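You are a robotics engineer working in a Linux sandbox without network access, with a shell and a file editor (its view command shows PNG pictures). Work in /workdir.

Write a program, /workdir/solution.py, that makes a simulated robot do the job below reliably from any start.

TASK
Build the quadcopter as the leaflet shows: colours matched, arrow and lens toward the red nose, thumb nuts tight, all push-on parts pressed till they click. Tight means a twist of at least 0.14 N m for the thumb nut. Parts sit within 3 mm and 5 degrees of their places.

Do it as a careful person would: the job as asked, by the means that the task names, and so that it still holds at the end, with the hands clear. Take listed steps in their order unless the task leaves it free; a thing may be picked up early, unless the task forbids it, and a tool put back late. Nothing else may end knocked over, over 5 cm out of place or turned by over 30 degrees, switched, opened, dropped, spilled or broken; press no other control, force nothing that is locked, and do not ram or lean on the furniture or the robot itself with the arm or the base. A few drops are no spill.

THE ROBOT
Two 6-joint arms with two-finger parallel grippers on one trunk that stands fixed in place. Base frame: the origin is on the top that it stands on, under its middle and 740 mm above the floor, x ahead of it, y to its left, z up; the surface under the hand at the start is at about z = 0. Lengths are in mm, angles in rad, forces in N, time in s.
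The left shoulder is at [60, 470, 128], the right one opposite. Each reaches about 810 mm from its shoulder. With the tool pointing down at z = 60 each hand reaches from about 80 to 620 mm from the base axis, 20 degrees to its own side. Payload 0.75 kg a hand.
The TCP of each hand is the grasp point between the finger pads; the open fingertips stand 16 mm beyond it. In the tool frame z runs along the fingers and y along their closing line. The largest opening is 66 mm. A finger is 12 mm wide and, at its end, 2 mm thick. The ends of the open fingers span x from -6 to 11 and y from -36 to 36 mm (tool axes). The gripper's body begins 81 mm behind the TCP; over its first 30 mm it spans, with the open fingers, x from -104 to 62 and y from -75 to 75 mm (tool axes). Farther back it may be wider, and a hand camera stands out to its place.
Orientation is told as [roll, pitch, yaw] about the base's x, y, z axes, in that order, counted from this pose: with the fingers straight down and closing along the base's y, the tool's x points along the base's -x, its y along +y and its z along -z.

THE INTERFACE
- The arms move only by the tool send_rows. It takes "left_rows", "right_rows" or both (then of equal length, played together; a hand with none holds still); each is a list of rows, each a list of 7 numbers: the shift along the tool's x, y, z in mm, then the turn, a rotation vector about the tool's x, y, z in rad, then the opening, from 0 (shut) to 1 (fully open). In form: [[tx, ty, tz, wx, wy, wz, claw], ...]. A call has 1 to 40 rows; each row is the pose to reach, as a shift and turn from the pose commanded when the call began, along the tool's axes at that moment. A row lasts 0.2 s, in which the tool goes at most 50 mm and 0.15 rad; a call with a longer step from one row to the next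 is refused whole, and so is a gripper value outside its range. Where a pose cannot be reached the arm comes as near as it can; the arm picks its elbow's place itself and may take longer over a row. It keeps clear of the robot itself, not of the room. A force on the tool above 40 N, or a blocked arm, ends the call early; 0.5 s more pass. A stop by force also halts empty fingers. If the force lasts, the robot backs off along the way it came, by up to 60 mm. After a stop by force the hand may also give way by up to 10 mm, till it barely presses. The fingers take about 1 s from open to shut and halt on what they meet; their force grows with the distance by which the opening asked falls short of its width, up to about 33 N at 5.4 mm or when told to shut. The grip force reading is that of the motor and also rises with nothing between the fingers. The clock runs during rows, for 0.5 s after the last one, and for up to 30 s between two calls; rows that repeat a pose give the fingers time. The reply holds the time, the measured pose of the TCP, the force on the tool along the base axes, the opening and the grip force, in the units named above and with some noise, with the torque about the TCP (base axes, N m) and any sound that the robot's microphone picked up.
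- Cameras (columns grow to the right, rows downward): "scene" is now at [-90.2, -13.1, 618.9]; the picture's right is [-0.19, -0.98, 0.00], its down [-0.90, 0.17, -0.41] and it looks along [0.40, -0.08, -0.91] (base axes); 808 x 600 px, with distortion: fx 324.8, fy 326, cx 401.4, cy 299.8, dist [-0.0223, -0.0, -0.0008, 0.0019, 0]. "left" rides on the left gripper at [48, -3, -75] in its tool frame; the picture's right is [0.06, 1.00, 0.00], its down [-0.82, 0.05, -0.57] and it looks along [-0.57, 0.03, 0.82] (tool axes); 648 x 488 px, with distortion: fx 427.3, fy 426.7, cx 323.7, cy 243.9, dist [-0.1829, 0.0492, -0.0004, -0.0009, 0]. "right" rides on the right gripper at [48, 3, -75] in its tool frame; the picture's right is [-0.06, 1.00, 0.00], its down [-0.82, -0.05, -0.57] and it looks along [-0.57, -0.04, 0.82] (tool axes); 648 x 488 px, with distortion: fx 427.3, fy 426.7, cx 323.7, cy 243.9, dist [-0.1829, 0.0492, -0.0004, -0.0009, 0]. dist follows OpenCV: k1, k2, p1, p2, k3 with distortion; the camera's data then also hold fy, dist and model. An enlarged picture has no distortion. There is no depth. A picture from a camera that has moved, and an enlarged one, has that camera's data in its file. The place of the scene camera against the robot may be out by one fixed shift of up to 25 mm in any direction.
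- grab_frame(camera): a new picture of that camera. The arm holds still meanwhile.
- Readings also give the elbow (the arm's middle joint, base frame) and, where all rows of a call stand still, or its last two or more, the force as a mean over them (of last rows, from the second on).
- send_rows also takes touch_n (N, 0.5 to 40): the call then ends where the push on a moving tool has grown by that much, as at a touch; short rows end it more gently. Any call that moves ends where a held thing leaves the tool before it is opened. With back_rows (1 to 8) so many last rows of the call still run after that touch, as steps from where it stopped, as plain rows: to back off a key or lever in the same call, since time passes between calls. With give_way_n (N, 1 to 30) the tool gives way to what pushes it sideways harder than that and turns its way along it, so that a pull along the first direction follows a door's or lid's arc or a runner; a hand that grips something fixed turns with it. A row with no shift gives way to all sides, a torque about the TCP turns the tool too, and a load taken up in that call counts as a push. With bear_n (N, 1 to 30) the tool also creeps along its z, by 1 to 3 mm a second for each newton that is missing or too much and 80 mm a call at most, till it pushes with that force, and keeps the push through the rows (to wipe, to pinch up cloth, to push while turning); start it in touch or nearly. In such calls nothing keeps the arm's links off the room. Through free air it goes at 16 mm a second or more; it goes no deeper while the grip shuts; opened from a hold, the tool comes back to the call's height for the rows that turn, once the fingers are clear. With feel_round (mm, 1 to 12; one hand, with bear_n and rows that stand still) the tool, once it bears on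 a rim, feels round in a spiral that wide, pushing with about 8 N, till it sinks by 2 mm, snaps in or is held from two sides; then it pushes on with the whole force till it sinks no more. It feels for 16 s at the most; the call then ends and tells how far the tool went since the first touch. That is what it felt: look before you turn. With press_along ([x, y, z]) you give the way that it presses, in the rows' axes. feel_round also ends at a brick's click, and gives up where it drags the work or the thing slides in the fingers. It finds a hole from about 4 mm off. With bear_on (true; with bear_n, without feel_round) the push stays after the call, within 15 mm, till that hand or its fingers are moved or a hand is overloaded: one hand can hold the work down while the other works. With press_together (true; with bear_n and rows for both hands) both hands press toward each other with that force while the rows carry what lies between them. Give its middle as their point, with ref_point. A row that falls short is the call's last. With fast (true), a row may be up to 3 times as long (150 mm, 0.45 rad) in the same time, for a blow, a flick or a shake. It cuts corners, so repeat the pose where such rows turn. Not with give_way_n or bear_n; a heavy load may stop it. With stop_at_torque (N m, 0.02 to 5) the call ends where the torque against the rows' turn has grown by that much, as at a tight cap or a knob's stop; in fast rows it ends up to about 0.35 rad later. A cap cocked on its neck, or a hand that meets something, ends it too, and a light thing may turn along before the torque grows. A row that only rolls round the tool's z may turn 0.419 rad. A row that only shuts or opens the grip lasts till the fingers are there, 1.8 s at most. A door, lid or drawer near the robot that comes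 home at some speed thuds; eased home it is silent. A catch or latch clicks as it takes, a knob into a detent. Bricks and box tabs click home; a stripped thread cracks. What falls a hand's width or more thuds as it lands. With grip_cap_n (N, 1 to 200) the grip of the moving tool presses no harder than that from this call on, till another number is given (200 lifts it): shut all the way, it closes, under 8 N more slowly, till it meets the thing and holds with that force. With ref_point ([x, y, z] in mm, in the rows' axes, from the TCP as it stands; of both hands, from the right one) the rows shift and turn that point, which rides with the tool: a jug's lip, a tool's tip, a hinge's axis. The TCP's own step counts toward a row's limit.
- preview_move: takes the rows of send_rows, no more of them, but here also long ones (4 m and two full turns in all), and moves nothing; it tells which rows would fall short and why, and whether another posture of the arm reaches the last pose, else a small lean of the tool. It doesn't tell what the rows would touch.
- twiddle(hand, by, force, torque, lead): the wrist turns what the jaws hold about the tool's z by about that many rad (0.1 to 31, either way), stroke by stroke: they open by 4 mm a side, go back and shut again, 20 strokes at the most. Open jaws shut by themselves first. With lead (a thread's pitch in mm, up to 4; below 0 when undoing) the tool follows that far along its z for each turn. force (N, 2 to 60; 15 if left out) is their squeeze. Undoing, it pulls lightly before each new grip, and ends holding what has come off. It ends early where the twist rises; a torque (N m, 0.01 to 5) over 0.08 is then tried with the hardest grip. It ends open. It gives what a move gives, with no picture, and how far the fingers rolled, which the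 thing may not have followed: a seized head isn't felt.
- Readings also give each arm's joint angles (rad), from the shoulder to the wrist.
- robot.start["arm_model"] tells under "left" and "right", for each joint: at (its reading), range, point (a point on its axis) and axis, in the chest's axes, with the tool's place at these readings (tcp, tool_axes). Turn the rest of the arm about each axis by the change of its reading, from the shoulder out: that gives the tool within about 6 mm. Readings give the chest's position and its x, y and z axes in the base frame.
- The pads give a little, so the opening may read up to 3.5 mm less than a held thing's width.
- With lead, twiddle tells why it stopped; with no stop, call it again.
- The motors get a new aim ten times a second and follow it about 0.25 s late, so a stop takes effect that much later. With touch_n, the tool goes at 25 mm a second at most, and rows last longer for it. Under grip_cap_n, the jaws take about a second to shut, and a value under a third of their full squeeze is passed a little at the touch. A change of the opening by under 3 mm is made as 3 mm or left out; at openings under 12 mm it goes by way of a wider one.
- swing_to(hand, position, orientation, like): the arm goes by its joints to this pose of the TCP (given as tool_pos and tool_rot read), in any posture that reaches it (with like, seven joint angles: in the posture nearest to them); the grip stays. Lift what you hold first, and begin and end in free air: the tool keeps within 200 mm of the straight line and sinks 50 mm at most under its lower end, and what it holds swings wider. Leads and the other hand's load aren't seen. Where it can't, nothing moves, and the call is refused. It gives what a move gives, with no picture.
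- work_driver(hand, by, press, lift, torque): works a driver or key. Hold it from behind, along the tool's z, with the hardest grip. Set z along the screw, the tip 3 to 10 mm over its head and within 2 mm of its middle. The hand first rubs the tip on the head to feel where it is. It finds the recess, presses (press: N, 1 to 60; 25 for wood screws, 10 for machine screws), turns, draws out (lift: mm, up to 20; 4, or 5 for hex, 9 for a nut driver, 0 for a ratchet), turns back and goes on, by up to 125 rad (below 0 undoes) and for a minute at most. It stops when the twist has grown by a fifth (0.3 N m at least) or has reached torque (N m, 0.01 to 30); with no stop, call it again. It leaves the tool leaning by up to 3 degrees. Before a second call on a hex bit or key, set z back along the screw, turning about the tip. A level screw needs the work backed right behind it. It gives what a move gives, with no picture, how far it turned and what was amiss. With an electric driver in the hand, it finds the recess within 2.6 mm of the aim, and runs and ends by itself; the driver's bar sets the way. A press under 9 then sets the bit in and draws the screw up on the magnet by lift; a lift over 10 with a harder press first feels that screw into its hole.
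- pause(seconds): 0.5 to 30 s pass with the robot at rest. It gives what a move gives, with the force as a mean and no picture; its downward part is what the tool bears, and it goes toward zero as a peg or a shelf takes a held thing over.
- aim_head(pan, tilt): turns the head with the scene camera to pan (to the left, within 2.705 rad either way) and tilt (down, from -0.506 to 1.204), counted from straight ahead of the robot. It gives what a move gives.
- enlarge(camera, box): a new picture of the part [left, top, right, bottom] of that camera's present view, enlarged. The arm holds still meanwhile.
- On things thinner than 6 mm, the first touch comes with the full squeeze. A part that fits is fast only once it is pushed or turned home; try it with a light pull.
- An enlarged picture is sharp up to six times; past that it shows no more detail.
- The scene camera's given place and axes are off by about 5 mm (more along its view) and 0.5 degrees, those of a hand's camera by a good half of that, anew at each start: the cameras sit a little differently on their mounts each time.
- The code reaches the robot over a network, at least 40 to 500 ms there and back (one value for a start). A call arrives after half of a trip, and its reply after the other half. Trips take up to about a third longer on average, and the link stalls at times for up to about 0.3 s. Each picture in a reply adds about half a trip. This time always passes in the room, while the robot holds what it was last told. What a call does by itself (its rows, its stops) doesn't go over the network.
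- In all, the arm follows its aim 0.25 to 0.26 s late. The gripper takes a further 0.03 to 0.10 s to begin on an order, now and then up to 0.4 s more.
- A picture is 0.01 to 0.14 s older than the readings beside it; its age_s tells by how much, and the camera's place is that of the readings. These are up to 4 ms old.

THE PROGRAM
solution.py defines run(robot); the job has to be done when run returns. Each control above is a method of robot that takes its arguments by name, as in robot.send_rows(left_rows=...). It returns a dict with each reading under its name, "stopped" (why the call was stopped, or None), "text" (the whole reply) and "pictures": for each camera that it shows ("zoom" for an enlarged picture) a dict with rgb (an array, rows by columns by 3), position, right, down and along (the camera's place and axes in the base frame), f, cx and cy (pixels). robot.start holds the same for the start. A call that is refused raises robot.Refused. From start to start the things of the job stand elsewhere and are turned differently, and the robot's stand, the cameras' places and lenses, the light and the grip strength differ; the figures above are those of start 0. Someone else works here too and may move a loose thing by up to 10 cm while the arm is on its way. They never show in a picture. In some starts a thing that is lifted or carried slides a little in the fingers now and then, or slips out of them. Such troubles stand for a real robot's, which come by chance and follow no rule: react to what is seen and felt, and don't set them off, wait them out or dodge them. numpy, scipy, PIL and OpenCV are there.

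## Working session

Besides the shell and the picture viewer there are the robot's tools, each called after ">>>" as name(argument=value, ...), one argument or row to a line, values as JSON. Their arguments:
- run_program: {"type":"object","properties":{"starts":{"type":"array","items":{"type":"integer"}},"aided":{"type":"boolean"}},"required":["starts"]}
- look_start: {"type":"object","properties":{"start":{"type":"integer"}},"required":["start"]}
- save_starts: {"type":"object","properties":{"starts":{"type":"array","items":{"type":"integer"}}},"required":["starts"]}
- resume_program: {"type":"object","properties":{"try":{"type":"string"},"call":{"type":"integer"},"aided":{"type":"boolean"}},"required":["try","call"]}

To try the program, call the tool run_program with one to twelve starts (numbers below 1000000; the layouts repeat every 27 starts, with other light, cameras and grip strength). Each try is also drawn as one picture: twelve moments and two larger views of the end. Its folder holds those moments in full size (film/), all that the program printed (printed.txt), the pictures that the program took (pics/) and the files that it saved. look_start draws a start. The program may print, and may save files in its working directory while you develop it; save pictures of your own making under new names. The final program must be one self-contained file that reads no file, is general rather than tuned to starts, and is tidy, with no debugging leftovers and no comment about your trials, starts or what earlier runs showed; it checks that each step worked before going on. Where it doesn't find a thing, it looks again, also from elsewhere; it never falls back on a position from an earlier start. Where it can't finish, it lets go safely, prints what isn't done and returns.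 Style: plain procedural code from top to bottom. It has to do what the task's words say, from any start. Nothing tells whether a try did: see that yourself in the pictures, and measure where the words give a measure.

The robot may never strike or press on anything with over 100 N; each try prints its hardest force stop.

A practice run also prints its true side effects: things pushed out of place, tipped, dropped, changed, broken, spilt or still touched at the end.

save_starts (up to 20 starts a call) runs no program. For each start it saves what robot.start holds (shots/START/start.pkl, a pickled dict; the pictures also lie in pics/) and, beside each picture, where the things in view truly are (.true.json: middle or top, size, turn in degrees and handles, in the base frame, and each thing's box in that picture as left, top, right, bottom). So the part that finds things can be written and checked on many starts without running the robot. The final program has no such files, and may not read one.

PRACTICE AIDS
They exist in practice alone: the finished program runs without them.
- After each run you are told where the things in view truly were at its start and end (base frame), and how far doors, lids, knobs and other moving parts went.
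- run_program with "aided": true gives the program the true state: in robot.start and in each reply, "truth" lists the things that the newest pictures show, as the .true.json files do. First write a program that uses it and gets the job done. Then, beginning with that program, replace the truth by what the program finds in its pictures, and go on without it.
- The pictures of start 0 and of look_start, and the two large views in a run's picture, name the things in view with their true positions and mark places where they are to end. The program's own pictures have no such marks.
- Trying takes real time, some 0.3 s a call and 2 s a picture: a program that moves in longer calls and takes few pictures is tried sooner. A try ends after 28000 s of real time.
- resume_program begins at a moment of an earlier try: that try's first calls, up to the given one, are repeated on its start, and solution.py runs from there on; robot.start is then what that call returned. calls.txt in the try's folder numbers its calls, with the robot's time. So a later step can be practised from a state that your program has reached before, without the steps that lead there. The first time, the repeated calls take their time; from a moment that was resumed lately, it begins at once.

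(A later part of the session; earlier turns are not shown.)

```bash
cd /workdir/dev; sed -n 800,1180p src.py
```

```text
    """
    results, matches = scan(shot, part, poses, reach), []
    for k, (score, pose) in enumerate(results):
        if len(matches) < 4 and score > 0.8 * results[0][0] and all(norm(gap(pose, other)[3:]) > 0.5 for _, other in results[:k]):
            closer = [nudged(pose, np.r_[0, 0, 0, 0, 0, yaw]) for yaw in (-0.13, -0.065, 0, 0.065, 0.13)]
            score, pose = scan(shot, part, closer, 0.15 * part["radius"] + 2)[0]
            pose, quality, information = refine(w, shot, part, pose)
            as_expected = favoured is not None and norm(gap(pose, favoured)[3:]) < 0.3
            matches.append((score * quality * (1.2 if as_expected else 1), pose, information))
    say('  match', name_of(part), [(round(m[0], 2), int(np.degrees(yaw_of(m[1])))) for m in matches])  #D
    return max(matches, key=lambda match: match[0], default=(0.0, None, None))


def alike(part, other):
    return (part["kind"], part["colour"]) == (other["kind"], other["colour"])


def nearest_look(part, pose):
    """Of the poses in which the part looks as it does in this one, that nearest to its pose on the map."""
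    period = SYMMETRY.get(part["kind"], 2 * PI)
    twist = yaw_of(inv(pose) @ part["pose"])
    return pose @ turn(0, 0, twist - wrapped(twist, period) if period else twist)


def part_of_another(part, pose, others):
    """Whether what looks like this part is rather a piece of a larger one."""
    return any(other["radius"] > part["radius"]
               and depth_in(other["solids"], apply(inv(other["pose"]) @ pose, [part["middle"]])) > -6 for other in others)


def blot_out(shot, part):
    """Hides a part that is accounted for, so that its neighbours stand out by themselves."""
    for s in part["solids"]:
        seen = apply(inv(shot["camera"]) @ part["pose"], s["points"])
        pixels = to_pixels(shot["pics"][0], np.clip(seen[:, :2] / np.maximum(seen[:, 2:], 1), -1.3, 1.3))
        hull = cv2.convexHull(pixels.round().astype(np.int32))
        cv2.fillConvexPoly(shot["hidden"], hull, 1)
        cv2.polylines(shot["hidden"], [hull], True, 1, 3)


def likely_sightings(shot, part):
    """The sightings of a part that its outline bears out: (merit, pose in the camera, information), the best first."""
    found = []
    for score, pose in sightings(shot, part):
        if score > 0.3:
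            pose, quality, _, information = fit(shot["pics"][:1], shot["camera"], part["solids"], pose,
                                                [15, 15, 15, 0.08, 0.08, 0.2], [(shot["jaws"], shot["tool"])], (10, 5, 3))
            if score * quality > (0.33 if part["kind"] == "nut" else 0.24):
                found.append((score * quality, inv(shot["camera"]) @ pose, information))
    return sorted(found, key=lambda sighting: -sighting[0])


def take_stock(w, shot):
    """Enters all that a picture shows of the loose parts into the map, the largest first."""
    loose = sorted((part for part in w["parts"] if part["place"] == "table" and not part.get("built")),
                   key=lambda part: -part["radius"])
    matched = []
    if w["body"].get("built"):
        blot_out(shot, w["body"])
    for sample in [part for k, part in enumerate(loose) if not any(alike(part, other) for other in loose[:k])]:
        for merit, seen, information in likely_sightings(shot, sample):
            pose = shot["camera"] @ seen
            twins = [part for part in loose if alike(part, sample) and not any(part is other for other in matched)]
            if not twins or part_of_another(sample, pose, lying(w)):
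                continue
            part = min(twins, key=lambda twin: np.inf if twin["pose"] is None else norm(twin["pose"][:2, 3] - pose[:2, 3]))
            if part["pose"] is None or not learn(w, shot, part, nearest_look(part, pose), information):
                if part["pose"] is None or norm(middle_of(part) - apply(pose, part["middle"])) > 18:
                    part = min(twins, key=lambda twin: twin["merit"])
                if merit < part["merit"]:
                    continue
                put_on_map(w, part, pose)
                learn(w, shot, part, pose, information)
            part["merit"] = max(part["merit"], merit)
            matched.append(part)
            blot_out(shot, part)
    for part in lying(w):
        if part_of_another(part, part["pose"], matched) and not part.get("built"):
            part.update(pose=None, merit=0.0)


def new_world(robot):
    """All that is known at the start."""
    parts = [new_part(kind, colour) for kind, colour, count in KIT for _ in range(count)]
    for k, part in enumerate(parts):
        part["slot"] = 52 + 6 * k + np.arange(6)
    w = dict(robot=robot, reply=robot.start, parts=parts, body=parts[0], error=np.tile(ERROR_USUAL, 2),
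             cov=np.diag(np.r_[ERROR_SPREAD, ERROR_SPREAD, np.zeros(6 * len(parts))] ** 2))
    w["body"]["bare"] = w["body"]["solids"]
    w["aim"] = {hand: tool_reading(w, hand) for hand in HANDS}
    w["looked"] = {hand: joint_reading(w, hand) for hand in HANDS}
    w["mount"] = {hand: find_mount(w, hand, robot.start["pictures"][hand])[0] for hand in HANDS}
    w["lens"] = {hand: picture(robot.start["pictures"][hand]) for hand in HANDS}
    w["claw"], w["held"] = dict.fromkeys(HANDS, 1.0), dict.fromkeys(HANDS)
    w.update(surveyed=False, site=None, snaps=0)
    w["free"] = np.zeros(LEAFLET_GRID.shape[:2], np.uint8)
    return w


# ---------------------------------------------------------------- moving

FULL_OPENING, TRAVEL_HEIGHT = 66.0, 150.0
JOINT_STIFFNESS = np.array([43.0, 265.0, 227.0, 10.4, 37.0, 10.4])
TIP = np.array([3.5, 0.0, 16.0])


class Setback(Exception):
    """A step did not go as it should."""


def play(hand, joints):
    """By how much each joint trails its command: the middle and half the width of its friction band."""
    load = weight_levers(hand, joints)[1]
    return np.array([0, 10 - 5 * load, 2, 0, -5, 0]) / 1000, np.array([1.6, 4 + 1.65 * abs(load), 6, 3, 3.5, 1.6]) / 1000


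def trailing(hand, joints, aims):
    """What the joints will read after these commands."""
    for aim in aims:
        wanted = joints_for(hand, aim)
        middle, half = play(hand, wanted)
        joints = np.clip(joints, wanted - middle - half, wanted - middle + half)
    return joints


def take_reply(w, hand, reply, reset):
    """Keeps a reply; reset tells that the robot has set its command to where the hand is."""
    w["reply"] = reply
    w["snaps"] += "snap" in reply["text"]
    if reset:
        joints = joint_reading(w, hand)
        w["aim"][hand] = links(hand, joints + play(hand, joints)[0])[6]
    return reply


def send(w, hand, aims, opening=None, free=True, **options):
    """Sends the commanded poses as rows and tells whether they all ran; free: nothing should be in the way."""
    if opening is not None:
        w["claw"][hand] = float(np.clip(opening / FULL_OPENING, 0, 1))
    expected, back = trailing(hand, joint_reading(w, hand), aims), inv(w["aim"][hand])
    rows = [[*(back @ aim)[:3, 3].tolist(), *turn_of(back @ aim).tolist(), w["claw"][hand]] for aim in aims]
    reply = w["robot"].send_rows(**{hand + "_rows": rows}, **options)
    cut = bool(reply["stopped"]) or "out of reach" in reply["text"]
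    w["aim"][hand] = aims[-1]
    take_reply(w, hand, reply, cut)
    if free and not cut:
        off = joint_reading(w, hand) - expected
        trust = 0.9 if norm(gap(inv(back), aims[-1])[:3]) > 20 else 0.5 / max(1, norm(jacobian(hand, expected)[:3] @ off) / 2.5)
        w["aim"][hand] = links(hand, joints_for(hand, aims[-1]) + trust * off)[6]
    dbg_reply(w, hand, reply, expected)  #D
    if w["held"][hand] and w["claw"][hand] == 0 and ("left the tool" in reply["text"] or reply[hand + "_opening"] < 3):
        raise Setback(f"the {name_of(w['held'][hand])} slipped out of the fingers")
    return not cut


def set_jaws(w, hand, opening, **options):
    return send(w, hand, [w["aim"][hand]] * 2, opening, free=False, **options)


def leg(hand, start, end, straight):
    """Poses after start up to end, a row's step apart: along a straight line, or else joint by joint."""
    first, last, step = joints_for(hand, start), joints_for(hand, end), gap(start, end)
    for count in range(1, 200):
        poses = [nudged(start, step * t) if straight else links(hand, first + (last - first) * t)[6]
                 for t in np.linspace(0, 1, count + 1)]
        steps = np.array([gap(a, b) for a, b in zip(poses, poses[1:])])
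        if norm(steps[:, :3], axis=1).max() < 42 and norm(steps[:, 3:], axis=1).max() < 0.13:
            break
    return poses[1:]


def follow(w, hand, aims, opening=None):
    for first in range(0, len(aims), 20):
        batch = aims[first:first + 20]
        if not send(w, hand, batch + batch[-1:], opening):
            raise Setback(f"the {hand} arm's move was cut short")


def aim_to_reach(w, hand, goal, joints):
    """The command that brings the joints from these readings to the tool's goal."""
    wanted = joints_for(hand, reading_for(w, hand, goal))
    middle, half = play(hand, wanted)
    return links(hand, wanted + middle + half * np.clip((wanted - joints) / 0.002, -1, 1))[6]


def move_to(w, hand, goal, opening=None):
    """A short straight move to a true pose of the tool."""
    follow(w, hand, leg(hand, w["aim"][hand], aim_to_reach(w, hand, goal, joint_reading(w, hand)), True), opening)


def shifts_to(w, hand, point, places, twist=(0, 0, 0)):
    """Commands that turn the tool by twist and take its point through the places, friction allowed for."""
    wanted, joints, aims = joints_for(hand, nudged(w["aim"][hand], np.r_[0, 0, 0, twist])), joint_reading(w, hand), []
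    for place in places:
        tool, (middle, half) = true_tool(w, hand, joints), play(hand, wanted)
        slopes = lever(tool[:3, :3] @ point) @ jacobian(hand, joints)
        to_joints, way, step, tries = inv(slopes)[:, :3], place - apply(tool, point), np.zeros(3), []
        for _ in range(150):
            lag = wanted + to_joints @ step - middle - joints
            left = way - slopes[:3] @ (lag - np.clip(lag, -half, half))
            tries.append((norm(left), step))
            step = step + 0.3 * left
        step = min(tries, key=lambda tried: tried[0])[1]
        wanted = wanted + to_joints @ step / max(1, norm(step) / 40, np.abs(to_joints @ step).max() / 0.15)
        aims.append(links(hand, wanted)[6])
        joints = trailing(hand, joints, aims[-1:])
    return aims


def step_to(w, hand, point, place, free=True, twist=(0, 0, 0)):
    """One small step of the tool's point toward a place; gives what is left of the way."""
    if not send(w, hand, shifts_to(w, hand, point, [place], twist) * 2, free=free):
        raise Setback(f"the {hand} hand met something")
    return place - apply(true_tool(w, hand), point)


def steer(w, hand, point, goal, tolerance, stride=4.0):
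    """Brings the tool to the goal in strides, and then its point sideways to within the tolerance."""
    start, place = apply(true_tool(w, hand), point), apply(goal, point)
    count, held_up = int(np.ceil(norm(place - start) / stride + 0.01)), 0
    for k in range(1, count + 8):
        twist = gap(true_tool(w, hand), goal)[3:]
        twist *= min(1, 0.06 / max(norm(twist), 1e-6)) * (norm(twist) > 0.007 and k <= count + 2)
        share = np.minimum(k / count * np.array([1.5, 1.5, 1]), 1)
        miss = step_to(w, hand, point, start + (place - start) * share, twist=twist)
        note('   miss', miss)  #D
        held_up = held_up + 1 if miss[2] < -2.2 and w["reply"][hand + "_wrist_force"][2] > 4 else 0
        if held_up > 2 or miss[2] < -7 and held_up or miss[2] < -12:
            raise Setback(f"the {hand} hand is held up")
        if k >= count and norm(miss * (1, 1, 0.4)) < tolerance * (1 + 0.1 * (k - count)):
            break
    return miss


def sink(w, hand, point, way, stride=2.0):
    """Moves the tool's point by way without correcting, so that what it meets can guide it."""
    start = apply(true_tool(w, hand), point)
    shares = np.linspace(0, 1, int(np.clip(norm(way) / stride, 1, 30)) + 2)[1:]
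    aims = shifts_to(w, hand, point, start + shares[:, None] * way)
    return send(w, hand, aims + aims[-1:], free=False)


def pressing(w, hand, point, force):
    """The command under which the tool, held up at its point where it is, presses down with this force."""
    joints = joint_reading(w, hand)
    levers = -(lever(tool_reading(w, hand)[:3, :3] @ point) @ jacobian(hand, joints))[2] / 1000
    middle, half = play(hand, joints)
    return links(hand, joints + middle + levers * force / JOINT_STIFFNESS + half * np.clip(levers * force, -1, 1))[6]


def press(w, hand, point, force):
    """Goes over gently to pressing straight down with the force; none lets go of the push."""
    start, step = w["aim"][hand], gap(w["aim"][hand], pressing(w, hand, point, force))
    aims = [nudged(start, step * share) for share in np.linspace(0, 1, int(norm(step[:3]) / 4) + 3)[1:]]
    return send(w, hand, aims + aims[-1:] * 2, free=False)


def wrist_of(hand, tool):
    return tool[:3, 3] - WRIST_TO_TCP * tool[:3, 2] - SHOULDER[hand]


def within_reach(hand, tool, span=596.0):
    """The tool drawn toward the shoulder as far as the arm's length demands."""
    wrist = wrist_of(hand, tool)
    excess = norm(wrist[:2]) - np.sqrt(span ** 2 - wrist[2] ** 2)
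    return shift(-max(excess, 0) * level(wrist)) @ tool


def lifted(hand, tool):
    return within_reach(hand, shift(0, 0, max(TRAVEL_HEIGHT - tool[2, 3], 0)) @ tool)


def in_the_clear(hand, tool):
    """The nearest pose where the hand can swing and roll clear of the pole, the leaflet and its own base."""
    x, y, _ = wrist_of(hand, tool)
    waist, reach = np.arctan2(y, x), np.hypot(x, y)
    around = shift(SHOULDER[hand])
    return (around @ turn(0, 0, np.clip(waist, -1.2, 1.2)) @ shift(np.clip(reach, 240, 420) - reach)
            @ turn(0, 0, -waist) @ inv(around) @ tool)


def travel(w, hand, goal, opening=None):
    """Takes the tool up, across and down to a true pose."""
    start, end = w["aim"][hand], reading_for(w, hand, goal)
    stops = [start, lifted(hand, start), lifted(hand, end)]
    if norm(gap(start, end) * (1, 1, 0, 200, 200, 200)) > 90:
        stops[2:2] = [in_the_clear(hand, stop) for stop in stops[1:]]
    aims = [aim for k, (a, b) in enumerate(zip(stops, stops[1:])) if norm(a - b) > 0.01 for aim in leg(hand, a, b, k == 0)]
    last = aim_to_reach(w, hand, goal, joints_for(hand, stops[-1]))
    follow(w, hand, aims + leg(hand, stops[-1], last, True), opening)


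def station(hand, inward, reach, height, tilt=0.0, roll=0.0):
    """A pose by the waist's turn toward the middle, the distance from the shoulder and the lean outward."""
    side = 1 if hand == "right" else -1
    return (shift(*SHOULDER[hand][:2]) @ turn(0, 0, side * inward) @ shift(reach, 0, height) @ turn(0, -tilt, 0)
            @ FINGERS_DOWN @ turn(0, 0, -side * roll))


def bend_elbow(w, hand):
    """Draws in an arm that is stretched so far that rows could fold its elbow the wrong way."""
    if w["reply"][hand + "_joint angles"][3] < 0.45:
        goal = station(hand, 0.6, 330, 260)
        waist, shoulder, elbow, _, wrist, _ = joints_for(hand, goal).tolist()
        take_reply(w, hand, w["robot"].swing_to(hand=hand, position=goal[:3, 3].tolist(), orientation=[0.0, 0.0, waist],
                                                like=[-waist, shoulder, 0.0, elbow, 0.0, wrist, 0.0]), True)
        say('swung', w["reply"][hand + "_joint angles"])  #D


def park(w, hand):
    goal = station(hand, 0, 280, 260)
    if tool_reading(w, hand)[2, 3] > 230 and norm(tool_reading(w, hand)[:3, 3] - goal[:3, 3]) > 50:
        follow(w, hand, leg(hand, w["aim"][hand], goal, False))
    elif norm(tool_reading(w, hand)[:3, 3] - goal[:3, 3]) > 50:
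        travel(w, hand, goal)


def make_room_for(w, hand):
    park(w, HANDS[1 - HANDS.index(hand)])


# ---------------------------------------------------------------- planning

CELL, CORNER_OF_MAP, MAP_SIZE = 2.0, np.array([-160.0, -840.0]), (840, 500)
LEAFLET_GRID = np.stack(np.meshgrid(np.arange(400, 700, 6.0), np.arange(-360, 361, 6.0), 0.0), -1)[:, :, 0]
LEAFLET_HEIGHT, LEAFLET_LEAN = 270.0, 0.42
POLE, ROOM = (20.0, 0.0), 14.0
# points on the gripper, and how far the robot keeps them from the axis of the arm's base
FLANKS, OFF_BASE = [(0, 0, -30), *product((-20, 20), (-80, 80), [-70])], np.array([158, 103, 103, 103, 103])
# how much more a strained posture counts at a seat than on the table
SEAT_CARE = 2.5
# per kind: where the fingertips go (x, z), the width between them, and the turns of the hand that will do
ROUND = np.arange(12) * PI / 6
GRIPS = dict(body=(0, 2, 59.6, (0, PI)), arm=(17.8, 1.5, 18.1, (0, PI)), deck=(4, 4.8, 35.7, (0, PI)),
             nut=(0, 5, 19.6, ROUND), controller=(0, 6.5, 30, ROUND[::3]), canopy=(0, 5, 42, ROUND[::3]),
             battery=(0, 13, 30, (0, PI)), camera=(0, 8, 20, (0, PI)), antenna=(0, 37, 13.7, ROUND),
             propeller=(0, 3, 14.9, (0, PI, 0.35, -0.35, PI + 0.35, PI - 0.35)))


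def note_free_mat(w, shot):
    """Marks the mat that a picture shows at the back of the table; the leaflet stands on the rest."""
    seen = apply(inv(shot["camera"]), LEAFLET_GRID)
    rays = np.clip(seen[..., :2] / np.maximum(seen[..., 2:], 1), -1.3, 1.3)
    pixels = (to_pixels(shot["pics"][0], rays) / 2).astype(np.float32)
    w["free"] |= cv2.remap(shot["mat"].astype(np.uint8), pixels, None, cv2.INTER_NEAREST)


def cells(points):
    return np.clip(np.round((points[..., :2] - CORNER_OF_MAP) / CELL), 0, np.array(MAP_SIZE[::-1]) - 1).astype(np.int32)


def height_maps(w, *but):
    """The heights of all that stands on the table, widened by a small, a middling and a large margin."""
    heights = np.zeros(MAP_SIZE, np.float32)
    shapes = [apply(part["pose"], s["points"]) for part in lying(w, *but) for s in part["solids"]]
    shapes += [drum(56, 0, 30, *POLE), drum(34, 0, 900, *POLE)]
    shapes += [drum(r, 0, z, *SHOULDER[hand][:2]) for hand in HANDS for r, z in ((104, 25), (70, 200))]
    for points in sorted(shapes, key=lambda points: points[:, 2].max()):
        cv2.fillConvexPoly(heights, cv2.convexHull(cells(points)), float(points[:, 2].max()))
    covered = 1 - cv2.morphologyEx(w["free"], cv2.MORPH_OPEN, np.ones((3, 3)))
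    covered = cv2.morphologyEx(covered, cv2.MORPH_OPEN, np.ones((25, 9)))
    covered[:, 36::-1] = np.cumprod(covered[:, 36::-1], 1)
    covered *= covered[:, [36]]
    col, row = cells(LEAFLET_GRID).transpose(2, 0, 1)
    leaflet = np.zeros_like(heights)
    leaflet[row, col] = np.minimum(np.cumsum(covered, 1) * 6 / LEAFLET_LEAN, LEAFLET_HEIGHT) * covered
    heights = np.maximum(heights, cv2.dilate(leaflet, np.ones((11, 11))))
    return np.array([cv2.dilate(heights, cv2.getStructuringElement(cv2.MORPH_ELLIPSE, (n, n))) for n in (3, 7, 15)])


def hand_points(opening):
    """Points on the fingers, and on the rail, camera block and wrist as they sweep on the approach, in the tool's frame."""
    grid = np.mgrid[0:1:4j, 0:1:2j, 0:1:12j].reshape(3, -1).T
    low, high = np.array([(-1, 0, 16), (9.5, 2, 16)]), np.array([(-28, 0, -60), (24, 50, -60)])
    across = np.c_[grid[:, :2], np.zeros(len(grid))]
    tip, root = (ends[0] + across * (ends[1] - ends[0]) for ends in (low, high))
    finger = tip + (root - tip) * grid[:, 2:] ** 1.5 + (0, opening / 2, 0)
    boxes = [np.mgrid[x0:x1:6j, -y:y:7j, z0:z1:3j].reshape(3, -1).T
             for x0, x1, y, z0, z1 in ((-34, 34, 78, -62, -185), (-104, -34, 26, -70, -195), (34, 62, 24, -70, -175),
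                                       (-35, 35, 35, -160, -305))]
    return np.vstack([finger, finger * (1, -1, 1), *boxes])
```

```bash
cd /workdir/dev; sed -n 1180,1560p src.py
```

```text
    return np.vstack([finger, finger * (1, -1, 1), *boxes])


def strain(hand, tool):
    """What a pose costs the arm: nothing in the middle of its range, infinitely much beyond it."""
    wrist, joints = wrist_of(hand, tool), joints_for(hand, tool)
    room, reach = np.minimum(joints - JOINT_LOW, JOINT_HIGH - joints), norm(wrist[:2])
    to_pole = POLE - SHOULDER[hand][:2]
    past_pole = norm(to_pole - wrist[:2] * np.clip(to_pole @ wrist[:2] / reach ** 2, 0, 1))
    if norm(wrist) > 594 or room.min() < 0.12 or joints[4] < 0.3 or abs(joints[3]) > 2 or reach < 178 or past_pole < 90:
        return np.inf
    off_base = (norm(apply(tool, FLANKS)[:, :2] - SHOULDER[hand][:2], axis=1) - OFF_BASE).min()
    excess = np.array([(norm(wrist) - 520) / 50, (norm(wrist) - 555) / 14, (230 - reach) / 30, (130 - past_pole) / 20,
                       (10 - off_base) / 5])
    return (np.maximum(excess, 0) ** 2).sum() + max(0.4 - room.min(), 0) * 4


def crowding(maps, points):
    """What it costs that the points come near other things."""
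    col, row = cells(points).T
    touching, close, near = (maps[:, row, col] > points[:, 2]).any(1)
    return np.inf if touching or points[:, 2].min() < 0.4 else 3 * close + 0.7 * near


def is_upright(pose):
    return pose[2, 2] > 0.9


def holds(part, pose, loose):
    """The ways to take a part: (cost, the tool's pose in the part's frame); loose ones do for carrying only."""
    x, z, width, yaws = GRIPS[part["kind"]]
    cants, found = (0, 0.14, -0.14, 0.28, -0.28) if loose else (0,), []
    if not is_upright(pose):
        for cost, lean in [(0, -0.79), (0.1, -0.92), (0.1, -0.66)] + [(1, -1.6), (1.5, -1.3), (1.5, -1.9), (3, -2.2)] * loose:
            for yaw, cant in product((0, PI), cants):
                found.append((cost + 10 * abs(cant),
                              shift(x, 0, 41) @ turn(0, 0, cant) @ turn(0, lean, 0) @ turn(0, 0, yaw) @ FINGERS_DOWN @ shift(2 * UP - TIP)))
        return found
    leans = (0, 0.17, -0.17, 0.35, -0.35, 0.55, -0.55)[:7 if loose else 1 if part["kind"] == "nut" else 5]
    for yaw, lean, cant in product(yaws, leans, cants):
        rise = 5 * abs(lean) + (width / 2 + 8) * abs(cant)
        height = max(z, 1.5 + rise) if loose else z + rise
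        cost = 12 * lean ** 2 + 2 * abs(lean) + 25 * abs(cant) + (part["kind"] == "propeller") * abs(np.sin(yaw))
        if height + (width / 2) * abs(cant) < min(top_of(part), 9 if part["kind"] in ("arm", "deck", "body") else 99) - 1:
            found.append((cost, shift(x, 0, height) @ turn(0, 0, yaw) @ turn(cant, lean, 0) @ FINGERS_DOWN @ shift(-TIP)))
    return found


def clear_opening(part):
    return min(GRIPS[part["kind"]][2] + 13, FULL_OPENING)


def pose_cost(maps, hand, tool, points, care=1.0):
    cost = care * strain(hand, tool)
    return cost + crowding(maps, apply(tool, points)) if cost < np.inf else cost


def takings(maps, part, pose, loose):
    """The feasible ways to take a part at this pose: (cost, hand, hold), the cheapest first."""
    points, ways = hand_points(clear_opening(part)), []
    for cost, hold in holds(part, pose, loose):
        for hand in HANDS:
            tried = sum(np.exp(-2 * norm(gap(hold, failed)[3:])) for other, failed in part["failed"] if other == hand)
            ways.append((cost + 2 * tried + pose_cost(maps, hand, pose @ hold, points), hand, hold))
    return sorted((way for way in ways if way[0] < np.inf), key=lambda way: way[0])


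def carryings(maps, part, ways, goals, care=1.0):
    """Each of these takings with each goal that it can bring the part to: (cost, hand, hold, goal)."""
    points = hand_points(GRIPS[part["kind"]][2] + 5)
    plans = [(cost + pose_cost(maps, hand, goal @ hold, points, care), hand, hold, goal)
             for cost, hand, hold in ways for goal in goals]
    return sorted((plan for plan in plans if plan[0] < np.inf), key=lambda plan: plan[0])


def direct_plans(maps, part, pose, goals):
    """The ways to bring a part from this pose straight to one of its seats."""
    return carryings(maps, part, takings(maps, part, pose, False)[:16], goals, SEAT_CARE) if is_upright(pose) else []


def least_cost(maps, part, goals, hands=HANDS):
    """What it costs at best to put the part on its seat, if it could be held in any way."""
    ways = [(cost, hand, hold) for cost, hold in holds(part, np.eye(4), False) for hand in hands]
    plans = carryings(maps, part, ways, goals[:4], SEAT_CARE)
    return plans[0][0] if plans else np.inf


def seats(kind, corner):
    """The poses in the body's frame that a part of this kind may end in."""
    if kind in TRAYS:
        seat = shift(TRAYS[kind], 0, DECK_TOP)
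    elif kind == "deck":
        seat = shift(0, 0, DECK_TOP - 4)
    else:
        x, z = dict(arm=(0, 8), nut=(0, DECK_TOP), propeller=(MOTOR_REACH, 36.2))[kind]
        seat = CORNERS[corner] @ shift(STUD_CIRCLE + x, 0, z)
    yaws = dict(nut=ROUND, antenna=ROUND, propeller=ROUND, canopy=ROUND[::3], battery=(0, PI)).get(kind, (0,))
    return [seat @ turn(0, 0, yaw) for yaw in yaws]


def stretch(hand, places):
    """A rough cost of working at these places."""
    reach = norm(np.asarray(places)[..., :2] - SHOULDER[hand][:2], axis=-1)
    return (np.maximum(reach - 470, 0) / 60) ** 2 + (np.maximum(250 - reach, 0) / 40) ** 2


def footprint(site, points):
    """How far the points on the table lie outside the finished drone at this site."""
    x, y = np.abs(apply(inv(site), points)[..., :2]).T
    along = np.clip((x + y) / 2, 0, 78)
    return np.minimum(np.hypot(x - along, y - along) - 14, np.hypot(np.maximum(x - 72, 0), y) - 26)


def corners_of(part):
    return apply(part["pose"], np.vstack([s["points"][::3] for s in part["solids"]]))


def apart(part, other):
    return norm(corners_of(part)[:, None, :2] - corners_of(other)[None, :, :2], axis=2).min()


def clearance(site, kind, points, extra):
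    """The room between the points and the drone at this site, which may swing round a little as its nuts come tight."""
    margin = 20 + extra * (1 + (kind == "propeller"))
    return np.minimum(footprint(site, points), footprint(site @ turn(0, 0, -0.018 * extra), points)) - margin


def on_site(site, part, extra=0.0):
    return clearance(site, part["kind"], corners_of(part), extra).min() < 0


def site_cost(site):
    """How awkward the drone is to work on there."""
    motors = np.array([apply(site @ corner, (STUD_CIRCLE + MOTOR_REACH, 0, 0)) for corner in CORNERS])
    studs = np.array([apply(site @ corner, (STUD_CIRCLE, 0, 0)) for corner in CORNERS])
    places = np.vstack([motors, studs, apply(site, [(x, 0, 0) for x in set(TRAYS.values())])])
    near_pole = np.maximum(np.repeat([135, 170, 135], 4) - norm(places[:, :2] - POLE, axis=1), 0) / 15
    either = np.minimum(*(stretch(hand, places) for hand in HANDS))
    return (near_pole ** 2).sum() + either.sum() + 0.25 * sum(stretch(hand, places).sum() for hand in HANDS)


def choose_site(w):
    """The place to build the drone: in reach of both hands and with little to clear away."""
    sites = [w["body"]["pose"]] + [shift(x, y) @ turn(0, 0, yaw) for x in range(190, 261, 14) for y in range(-45, 46, 15)
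                                   for yaw in np.arange(24) * PI / 12]
    costs = np.array([site_cost(site) for site in sites]) - 1.5 * (np.arange(len(sites)) == 0)
    return sites[min(np.argsort(costs)[:200],
                     key=lambda k: costs[k] + 1.2 * sum(on_site(sites[k], part, ROOM) for part in lying(w, w["body"])))]


def free_spots(w, maps, part, start, hands, onward):
    """A few roomy spots on the table for one of the hands to lay the part on; onward: each hand's cost at the seat."""
    spots = np.mgrid[110:470:20, -400:401:20, 0:1].reshape(3, -1).T.astype(float)
    col, row = cells(spots).T
    room = cv2.distanceTransform((maps[0] == 0).astype(np.uint8), cv2.DIST_L2, 3)[row, col] * CELL
    site = w["body"]["pose"] if w["body"].get("built") else w["site"]
    room = np.minimum(room, clearance(site, part["kind"], spots, ROOM) + 10) - min(part["radius"], 60)
    cost = (np.min([stretch(hand, spots) for hand in hands], 0) + np.maximum(35 - room, 0) ** 2 / 200
            + np.min([2 * stretch(hand, spots) + min(onward[hand], 99) for hand in HANDS], 0)
            + norm(spots - start, axis=1) / 600 + np.where(room < 10, np.inf, 0))
    chosen = []
    while len(chosen) < 5 and cost.min() < np.inf:
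        chosen.append(spots[cost.argmin()])
        cost[norm(spots - chosen[-1], axis=1) < 50] = np.inf
    return chosen


def layings(part, spot):
    """The part on the spot, turned various ways: upright, and also as it lay if that was otherwise."""
    rests = part["rests"][:1] + [part["rest"]] * (not is_upright(part["rest"]))
    return [shift(spot) @ turn(0, 0, yaw) @ rest for rest in rests for yaw in np.arange(8) * PI / 4]


def onward_cost(maps, part, pose, goals):
    """What it will cost to bring a part on from this pose to its seat."""
    plans = direct_plans(maps, part, pose, goals) if is_upright(pose) else takings(maps, part, pose, False)
    return (plans[0][0] if plans else 40) + 15 * (not is_upright(pose))


def relay_plans(w, maps, part, goals):
    """The ways to lay a part down elsewhere, with what the rest of its way would cost added."""
    ways, plans = takings(maps, part, part["pose"], True), []
    ways = ways[:8] + [way for way in ways[8:] if abs(way[2][2, 2]) < 0.97][:12]
    onward = {hand: least_cost(maps, part, goals, [hand]) for hand in HANDS}
    for spot in free_spots(w, maps, part, part["pose"][:3, 3], {hand for _, hand, _ in ways}, onward) if ways else []:
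        for pose in layings(part, spot):
            for cost, *plan in carryings(maps, part, ways, [pose])[:1]:
                plans.append((cost + onward_cost(maps, part, pose, goals), *plan))
    return sorted(plans, key=lambda plan: plan[0])


# ---------------------------------------------------------------- looking for parts

# waist's turn toward the middle, distance from the shoulder, lean outward
LOOKOUTS = [(-0.26, 420, 0.61), (0.44, 420, 0.61), (1.08, 430, 0.61), (1.36, 270, 0.61), (0.61, 260, 0.52), (-0.17, 260, 0.52)]


def lose(part, where):
    """Takes a part off the map, to be looked for from there outward."""
    part.update(place="table", pose=None, merit=0.0, last=where, sought=False)


def find_drone(w, shot):
    """Looks for the partly built drone around its last place."""
    body = w["body"]
    merit, pose, information = best_match(w, shot, body, all_turns(body, body["last"], body["rest"]), 140)
    if merit > 0.14:
        put_on_map(w, body, pose)
        learn(w, shot, body, pose, information)


def look_out(w, hand, goal):
    make_room_for(w, hand)
    if tool_reading(w, hand)[2, 3] < 230:
        park(w, hand)
    follow(w, hand, leg(hand, w["aim"][hand], goal, False), FULL_OPENING)
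    shot = take_shot(w, hand)
    if w["body"].get("built") and w["body"]["pose"] is None:
        find_drone(w, shot)
    if not w["body"].get("built") or w["body"]["pose"] is not None:
        take_stock(w, shot)
    dbg_pic(shot, 'lookout', [(p["solids"], p["pose"]) for p in lying(w)])  #D
    return shot


def lookouts(w, scatter=0.0):
    """The poses from which the free hands overlook the table; scatter varies them."""
    return [(hand, station(hand, inward + 0.08 * a, reach + 25 * b, 330 - 40 * abs(a), tilt, 2.85))
            for hand in HANDS if not w["held"][hand] for inward, reach, tilt in LOOKOUTS
            for a, b in [scatter * np.random.uniform(-1, 1, 2)]]


def survey(w):
    """Maps the whole table."""
    for hand in HANDS:
        bend_elbow(w, hand)
    for hand, goal in lookouts(w):
        note_free_mat(w, look_out(w, hand, goal))
    w["surveyed"] = True
    say('missing', [name_of(p) for p in w["parts"] if p["pose"] is None]); checkpoint(w, 'survey')  #D


def search(w, part):
    """Looks for a part that is not on the map, first near its last place; failing that, it may be on its seat."""
    part["sought"] = True
    for hand, goal in sorted(lookouts(w, 1.0), key=lambda lookout: norm(lookout[1][:2, 3] - part["last"][:2])):
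        look_out(w, hand, goal)
        if part["pose"] is not None:
            return
    if "ideal" in part and on_seat(w, part["kind"], part["corner"]) is None:
        part.update(place="drone", seat=part["ideal"])
        rebuild_drone(w)
    raise Setback(f"the {name_of(part)} is not to be seen on the table")


def overlook(w, hand, part, tool):
    """A pose drawn back from the tool's at a part, and aside where there is room, so that the camera sees all of it."""
    back = within_reach(hand, tool @ shift(0, 0, -75))
    aside = within_reach(hand, shift(min(0.6 * part["radius"], 50) * level(tool[:3, 0])) @ back, 590)
    return aside if pose_cost(height_maps(w), hand, aside, hand_points(FULL_OPENING)) < 4 else back


def look_at(w, hand, part):
    return take_shot(w, hand, middle_of(part), part["radius"] + 14)


def confirm(w, shot, part):
    """Makes sure from nearby that a part lies as the map has it; else corrects the map and gives up the move."""
    where, raised = middle_of(part), part["pose"][2, 3] > part["rest"][2, 3] + 3
    merit, pose = 1.0, part["pose"]
    if not raised and not part.get("built"):
        merit, pose, information = best_match(w, shot, part, all_turns(part, where, part["rest"]), 25, part["pose"])
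    if merit > 0.15:
        pose = nearest_look(part, pose) if is_upright(pose) else pose
        if norm(apply(pose, part["middle"]) - where) > 14 or abs(wrapped(yaw_of(pose @ inv(part["pose"])))) > 0.3:
            put_on_map(w, part, pose)
            learn(w, shot, part, pose, information)
            raise Setback(f"the {name_of(part)} lies otherwise than it did")
        if raised:
            observe(w, shot, w["body"])
        else:
            doubt(w, part, [3, 3, 0, 0, 0, 0.05])
        if observe(w, shot, part, 0 if raised else 15):
            return
    lose(part, where)
    if part is not w["body"]:
        take_stock(w, shot)
    raise Setback(f"the {name_of(part)} is not where it was")


# ---------------------------------------------------------------- handling

def squared(part, grip):
    """The grip as the flat fingers allow it: the gripped faces parallel to them and midway between them."""
    x, z = GRIPS[part["kind"]][:2]
    across = grip[:3, :3] @ part["across"]
    pinch = apply(grip, (x, 0, z))
    return shift(pinch * (1, 0, 1)) @ turn(np.cross(across, (0, 1, 0))) @ shift(-pinch) @ grip


def fit_grip(w, shot, part, least):
    """Measures how the held part sits in the fingers, also if it has slid or tipped there.

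    Against a poor background the grip is left as it was, so long as it shows with the least quality asked.
    """
    others, results = in_the_way(w, shot, part, shot["tool"]), []
    swivel = 0.08 if part["kind"] == "propeller" or is_endwise(part, inv(part["grip"])) else 0.005
    for slide, tip in product((0, 5, 10), (0, 0.2, -0.2, 0.5, -0.5)):
        spread = [4 if results else 2, 0.3, 4, swivel if abs(part["grip"][2, 2]) < 0.85 else 0.005, 0.12, swivel]
        pose = shot["tool"] @ shift(TIP) @ turn(0, tip, 0) @ shift(slide * UP - TIP) @ squared(part, part["grip"])
        found = fit(shot["pics"][:1], shot["camera"], part["solids"], pose, spread, others, (20, 10, 5), shot["tool"])[0]
        found, quality, count, _ = fit(shot["pics"], shot["camera"], part["solids"], found, spread, others, (8, 4), shot["tool"], pose)
        grip = inv(shot["tool"]) @ found
        change = gap(part["grip"] @ shift(part["middle"]), grip @ shift(part["middle"]))
        unlikely = max(norm(change[:3]) + 25 * norm(change[3:]) - 3, 0)
        results.append((quality * min(1, count / 20) / (1 + 0.025 * unlikely), grip))
        if results[0][0] > 0.45:
            break
    merit, grip = max(results, key=lambda result: result[0])
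    say('grip', name_of(part), 'q', merit, len(results), 'change', deg(gap(part["grip"], grip)), 'open', w["reply"][shot["hand"] + "_opening"])  #D
    if len(results) > 1 or norm(gap(part["grip"], grip)[:3]) > 2 or part["kind"] == "battery": dump(w, shot, 'grip')  #D
    if merit > 0.3:
        part["grip"] = grip
    elif results[0][0] < least:
        raise Setback(f"the {name_of(part)} is not made out in the fingers")


def gripping(w, hand, kind):
    return -4.5 < w["reply"][hand + "_opening"] - GRIPS[kind][2] < 2.5


def pick(w, hand, part, hold):
    """Takes a part and lifts it."""
    make_room_for(w, hand)
    part["failed"].append((hand, hold))
    travel(w, hand, overlook(w, hand, part, part["pose"] @ hold), FULL_OPENING)
    shot = look_at(w, hand, part)
    dbg_pic(shot, 'look1', [(part["solids"], part["pose"])])  #D
    confirm(w, shot, part)
    for other in lying(w, part):
        if norm(middle_of(other) - middle_of(part)) < 130 and in_view(shot, middle_of(other)):
            observe(w, shot, other, 0 if other is w["body"] else 10)
    clear = 8 + min(16 - apply(inv(hold), part["solids"][0]["points"])[:, 2].min(), 22) if is_upright(part["pose"]) else 22
    move_to(w, hand, part["pose"] @ hold @ shift(0, 0, -clear - 14), clear_opening(part))
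    move_to(w, hand, part["pose"] @ hold @ shift(0, 0, -clear))
    shot = look_at(w, hand, part)
    dbg_pic(shot, 'look2', [(part["solids"], part["pose"])])  #D
    if not observe(w, shot, part):
        raise Setback(f"the {name_of(part)} is not where it was")
    steer(w, hand, TIP, part["pose"] @ hold, 0.9, 5)
    set_jaws(w, hand, 0)
    say('closed', w["reply"][hand + "_opening"], w["reply"][hand + "_grasp_force"], deg(gap(true_tool(w, hand), part["pose"] @ hold)))  #D
    if not gripping(w, hand, part["kind"]):
        raise Setback(f"the fingers missed the {name_of(part)}")
    tool = true_tool(w, hand)
    part["across"] = level(hold[:3, 1])
    part["grip"] = squared(part, inv(tool) @ part["pose"])
    part.update(pose=None, place="hand")
    w["held"][hand] = part
    if at_its_seat(w, hand) and is_caught(w, hand):
        part["fast"] = part["kind"] not in (*LAID_ON, "nut")
        count_as_on(w, hand)
        raise Setback(f"the {name_of(part)} holds on to the drone")
    move_to(w, hand, within_reach(hand, shift(0, 0, 45) @ tool))
    shot = take_shot(w, hand, apply(true_tool(w, hand) @ part["grip"], part["middle"]), part["radius"] + 8)
    dbg_pic(shot, 'held', [(part["solids"], shot["tool"] @ part["grip"])])  #D
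    fit_grip(w, shot, part, 0.15)


def let_go(w, hand, rise):
    """Opens the fingers a little and draws them back."""
    w["held"][hand] = None
    if w["claw"][hand] == 0:
        set_jaws(w, hand, w["reply"][hand + "_opening"] + 8)
    tool = true_tool(w, hand)
    sink(w, hand, TIP, -25 * tool[:3, 2], 5)
    move_to(w, hand, within_reach(hand, tool @ shift(0, 0, -rise)))


def set_down(w, hand, part, goal):
    """Lays the held part on the table and looks how it has come to lie."""
```

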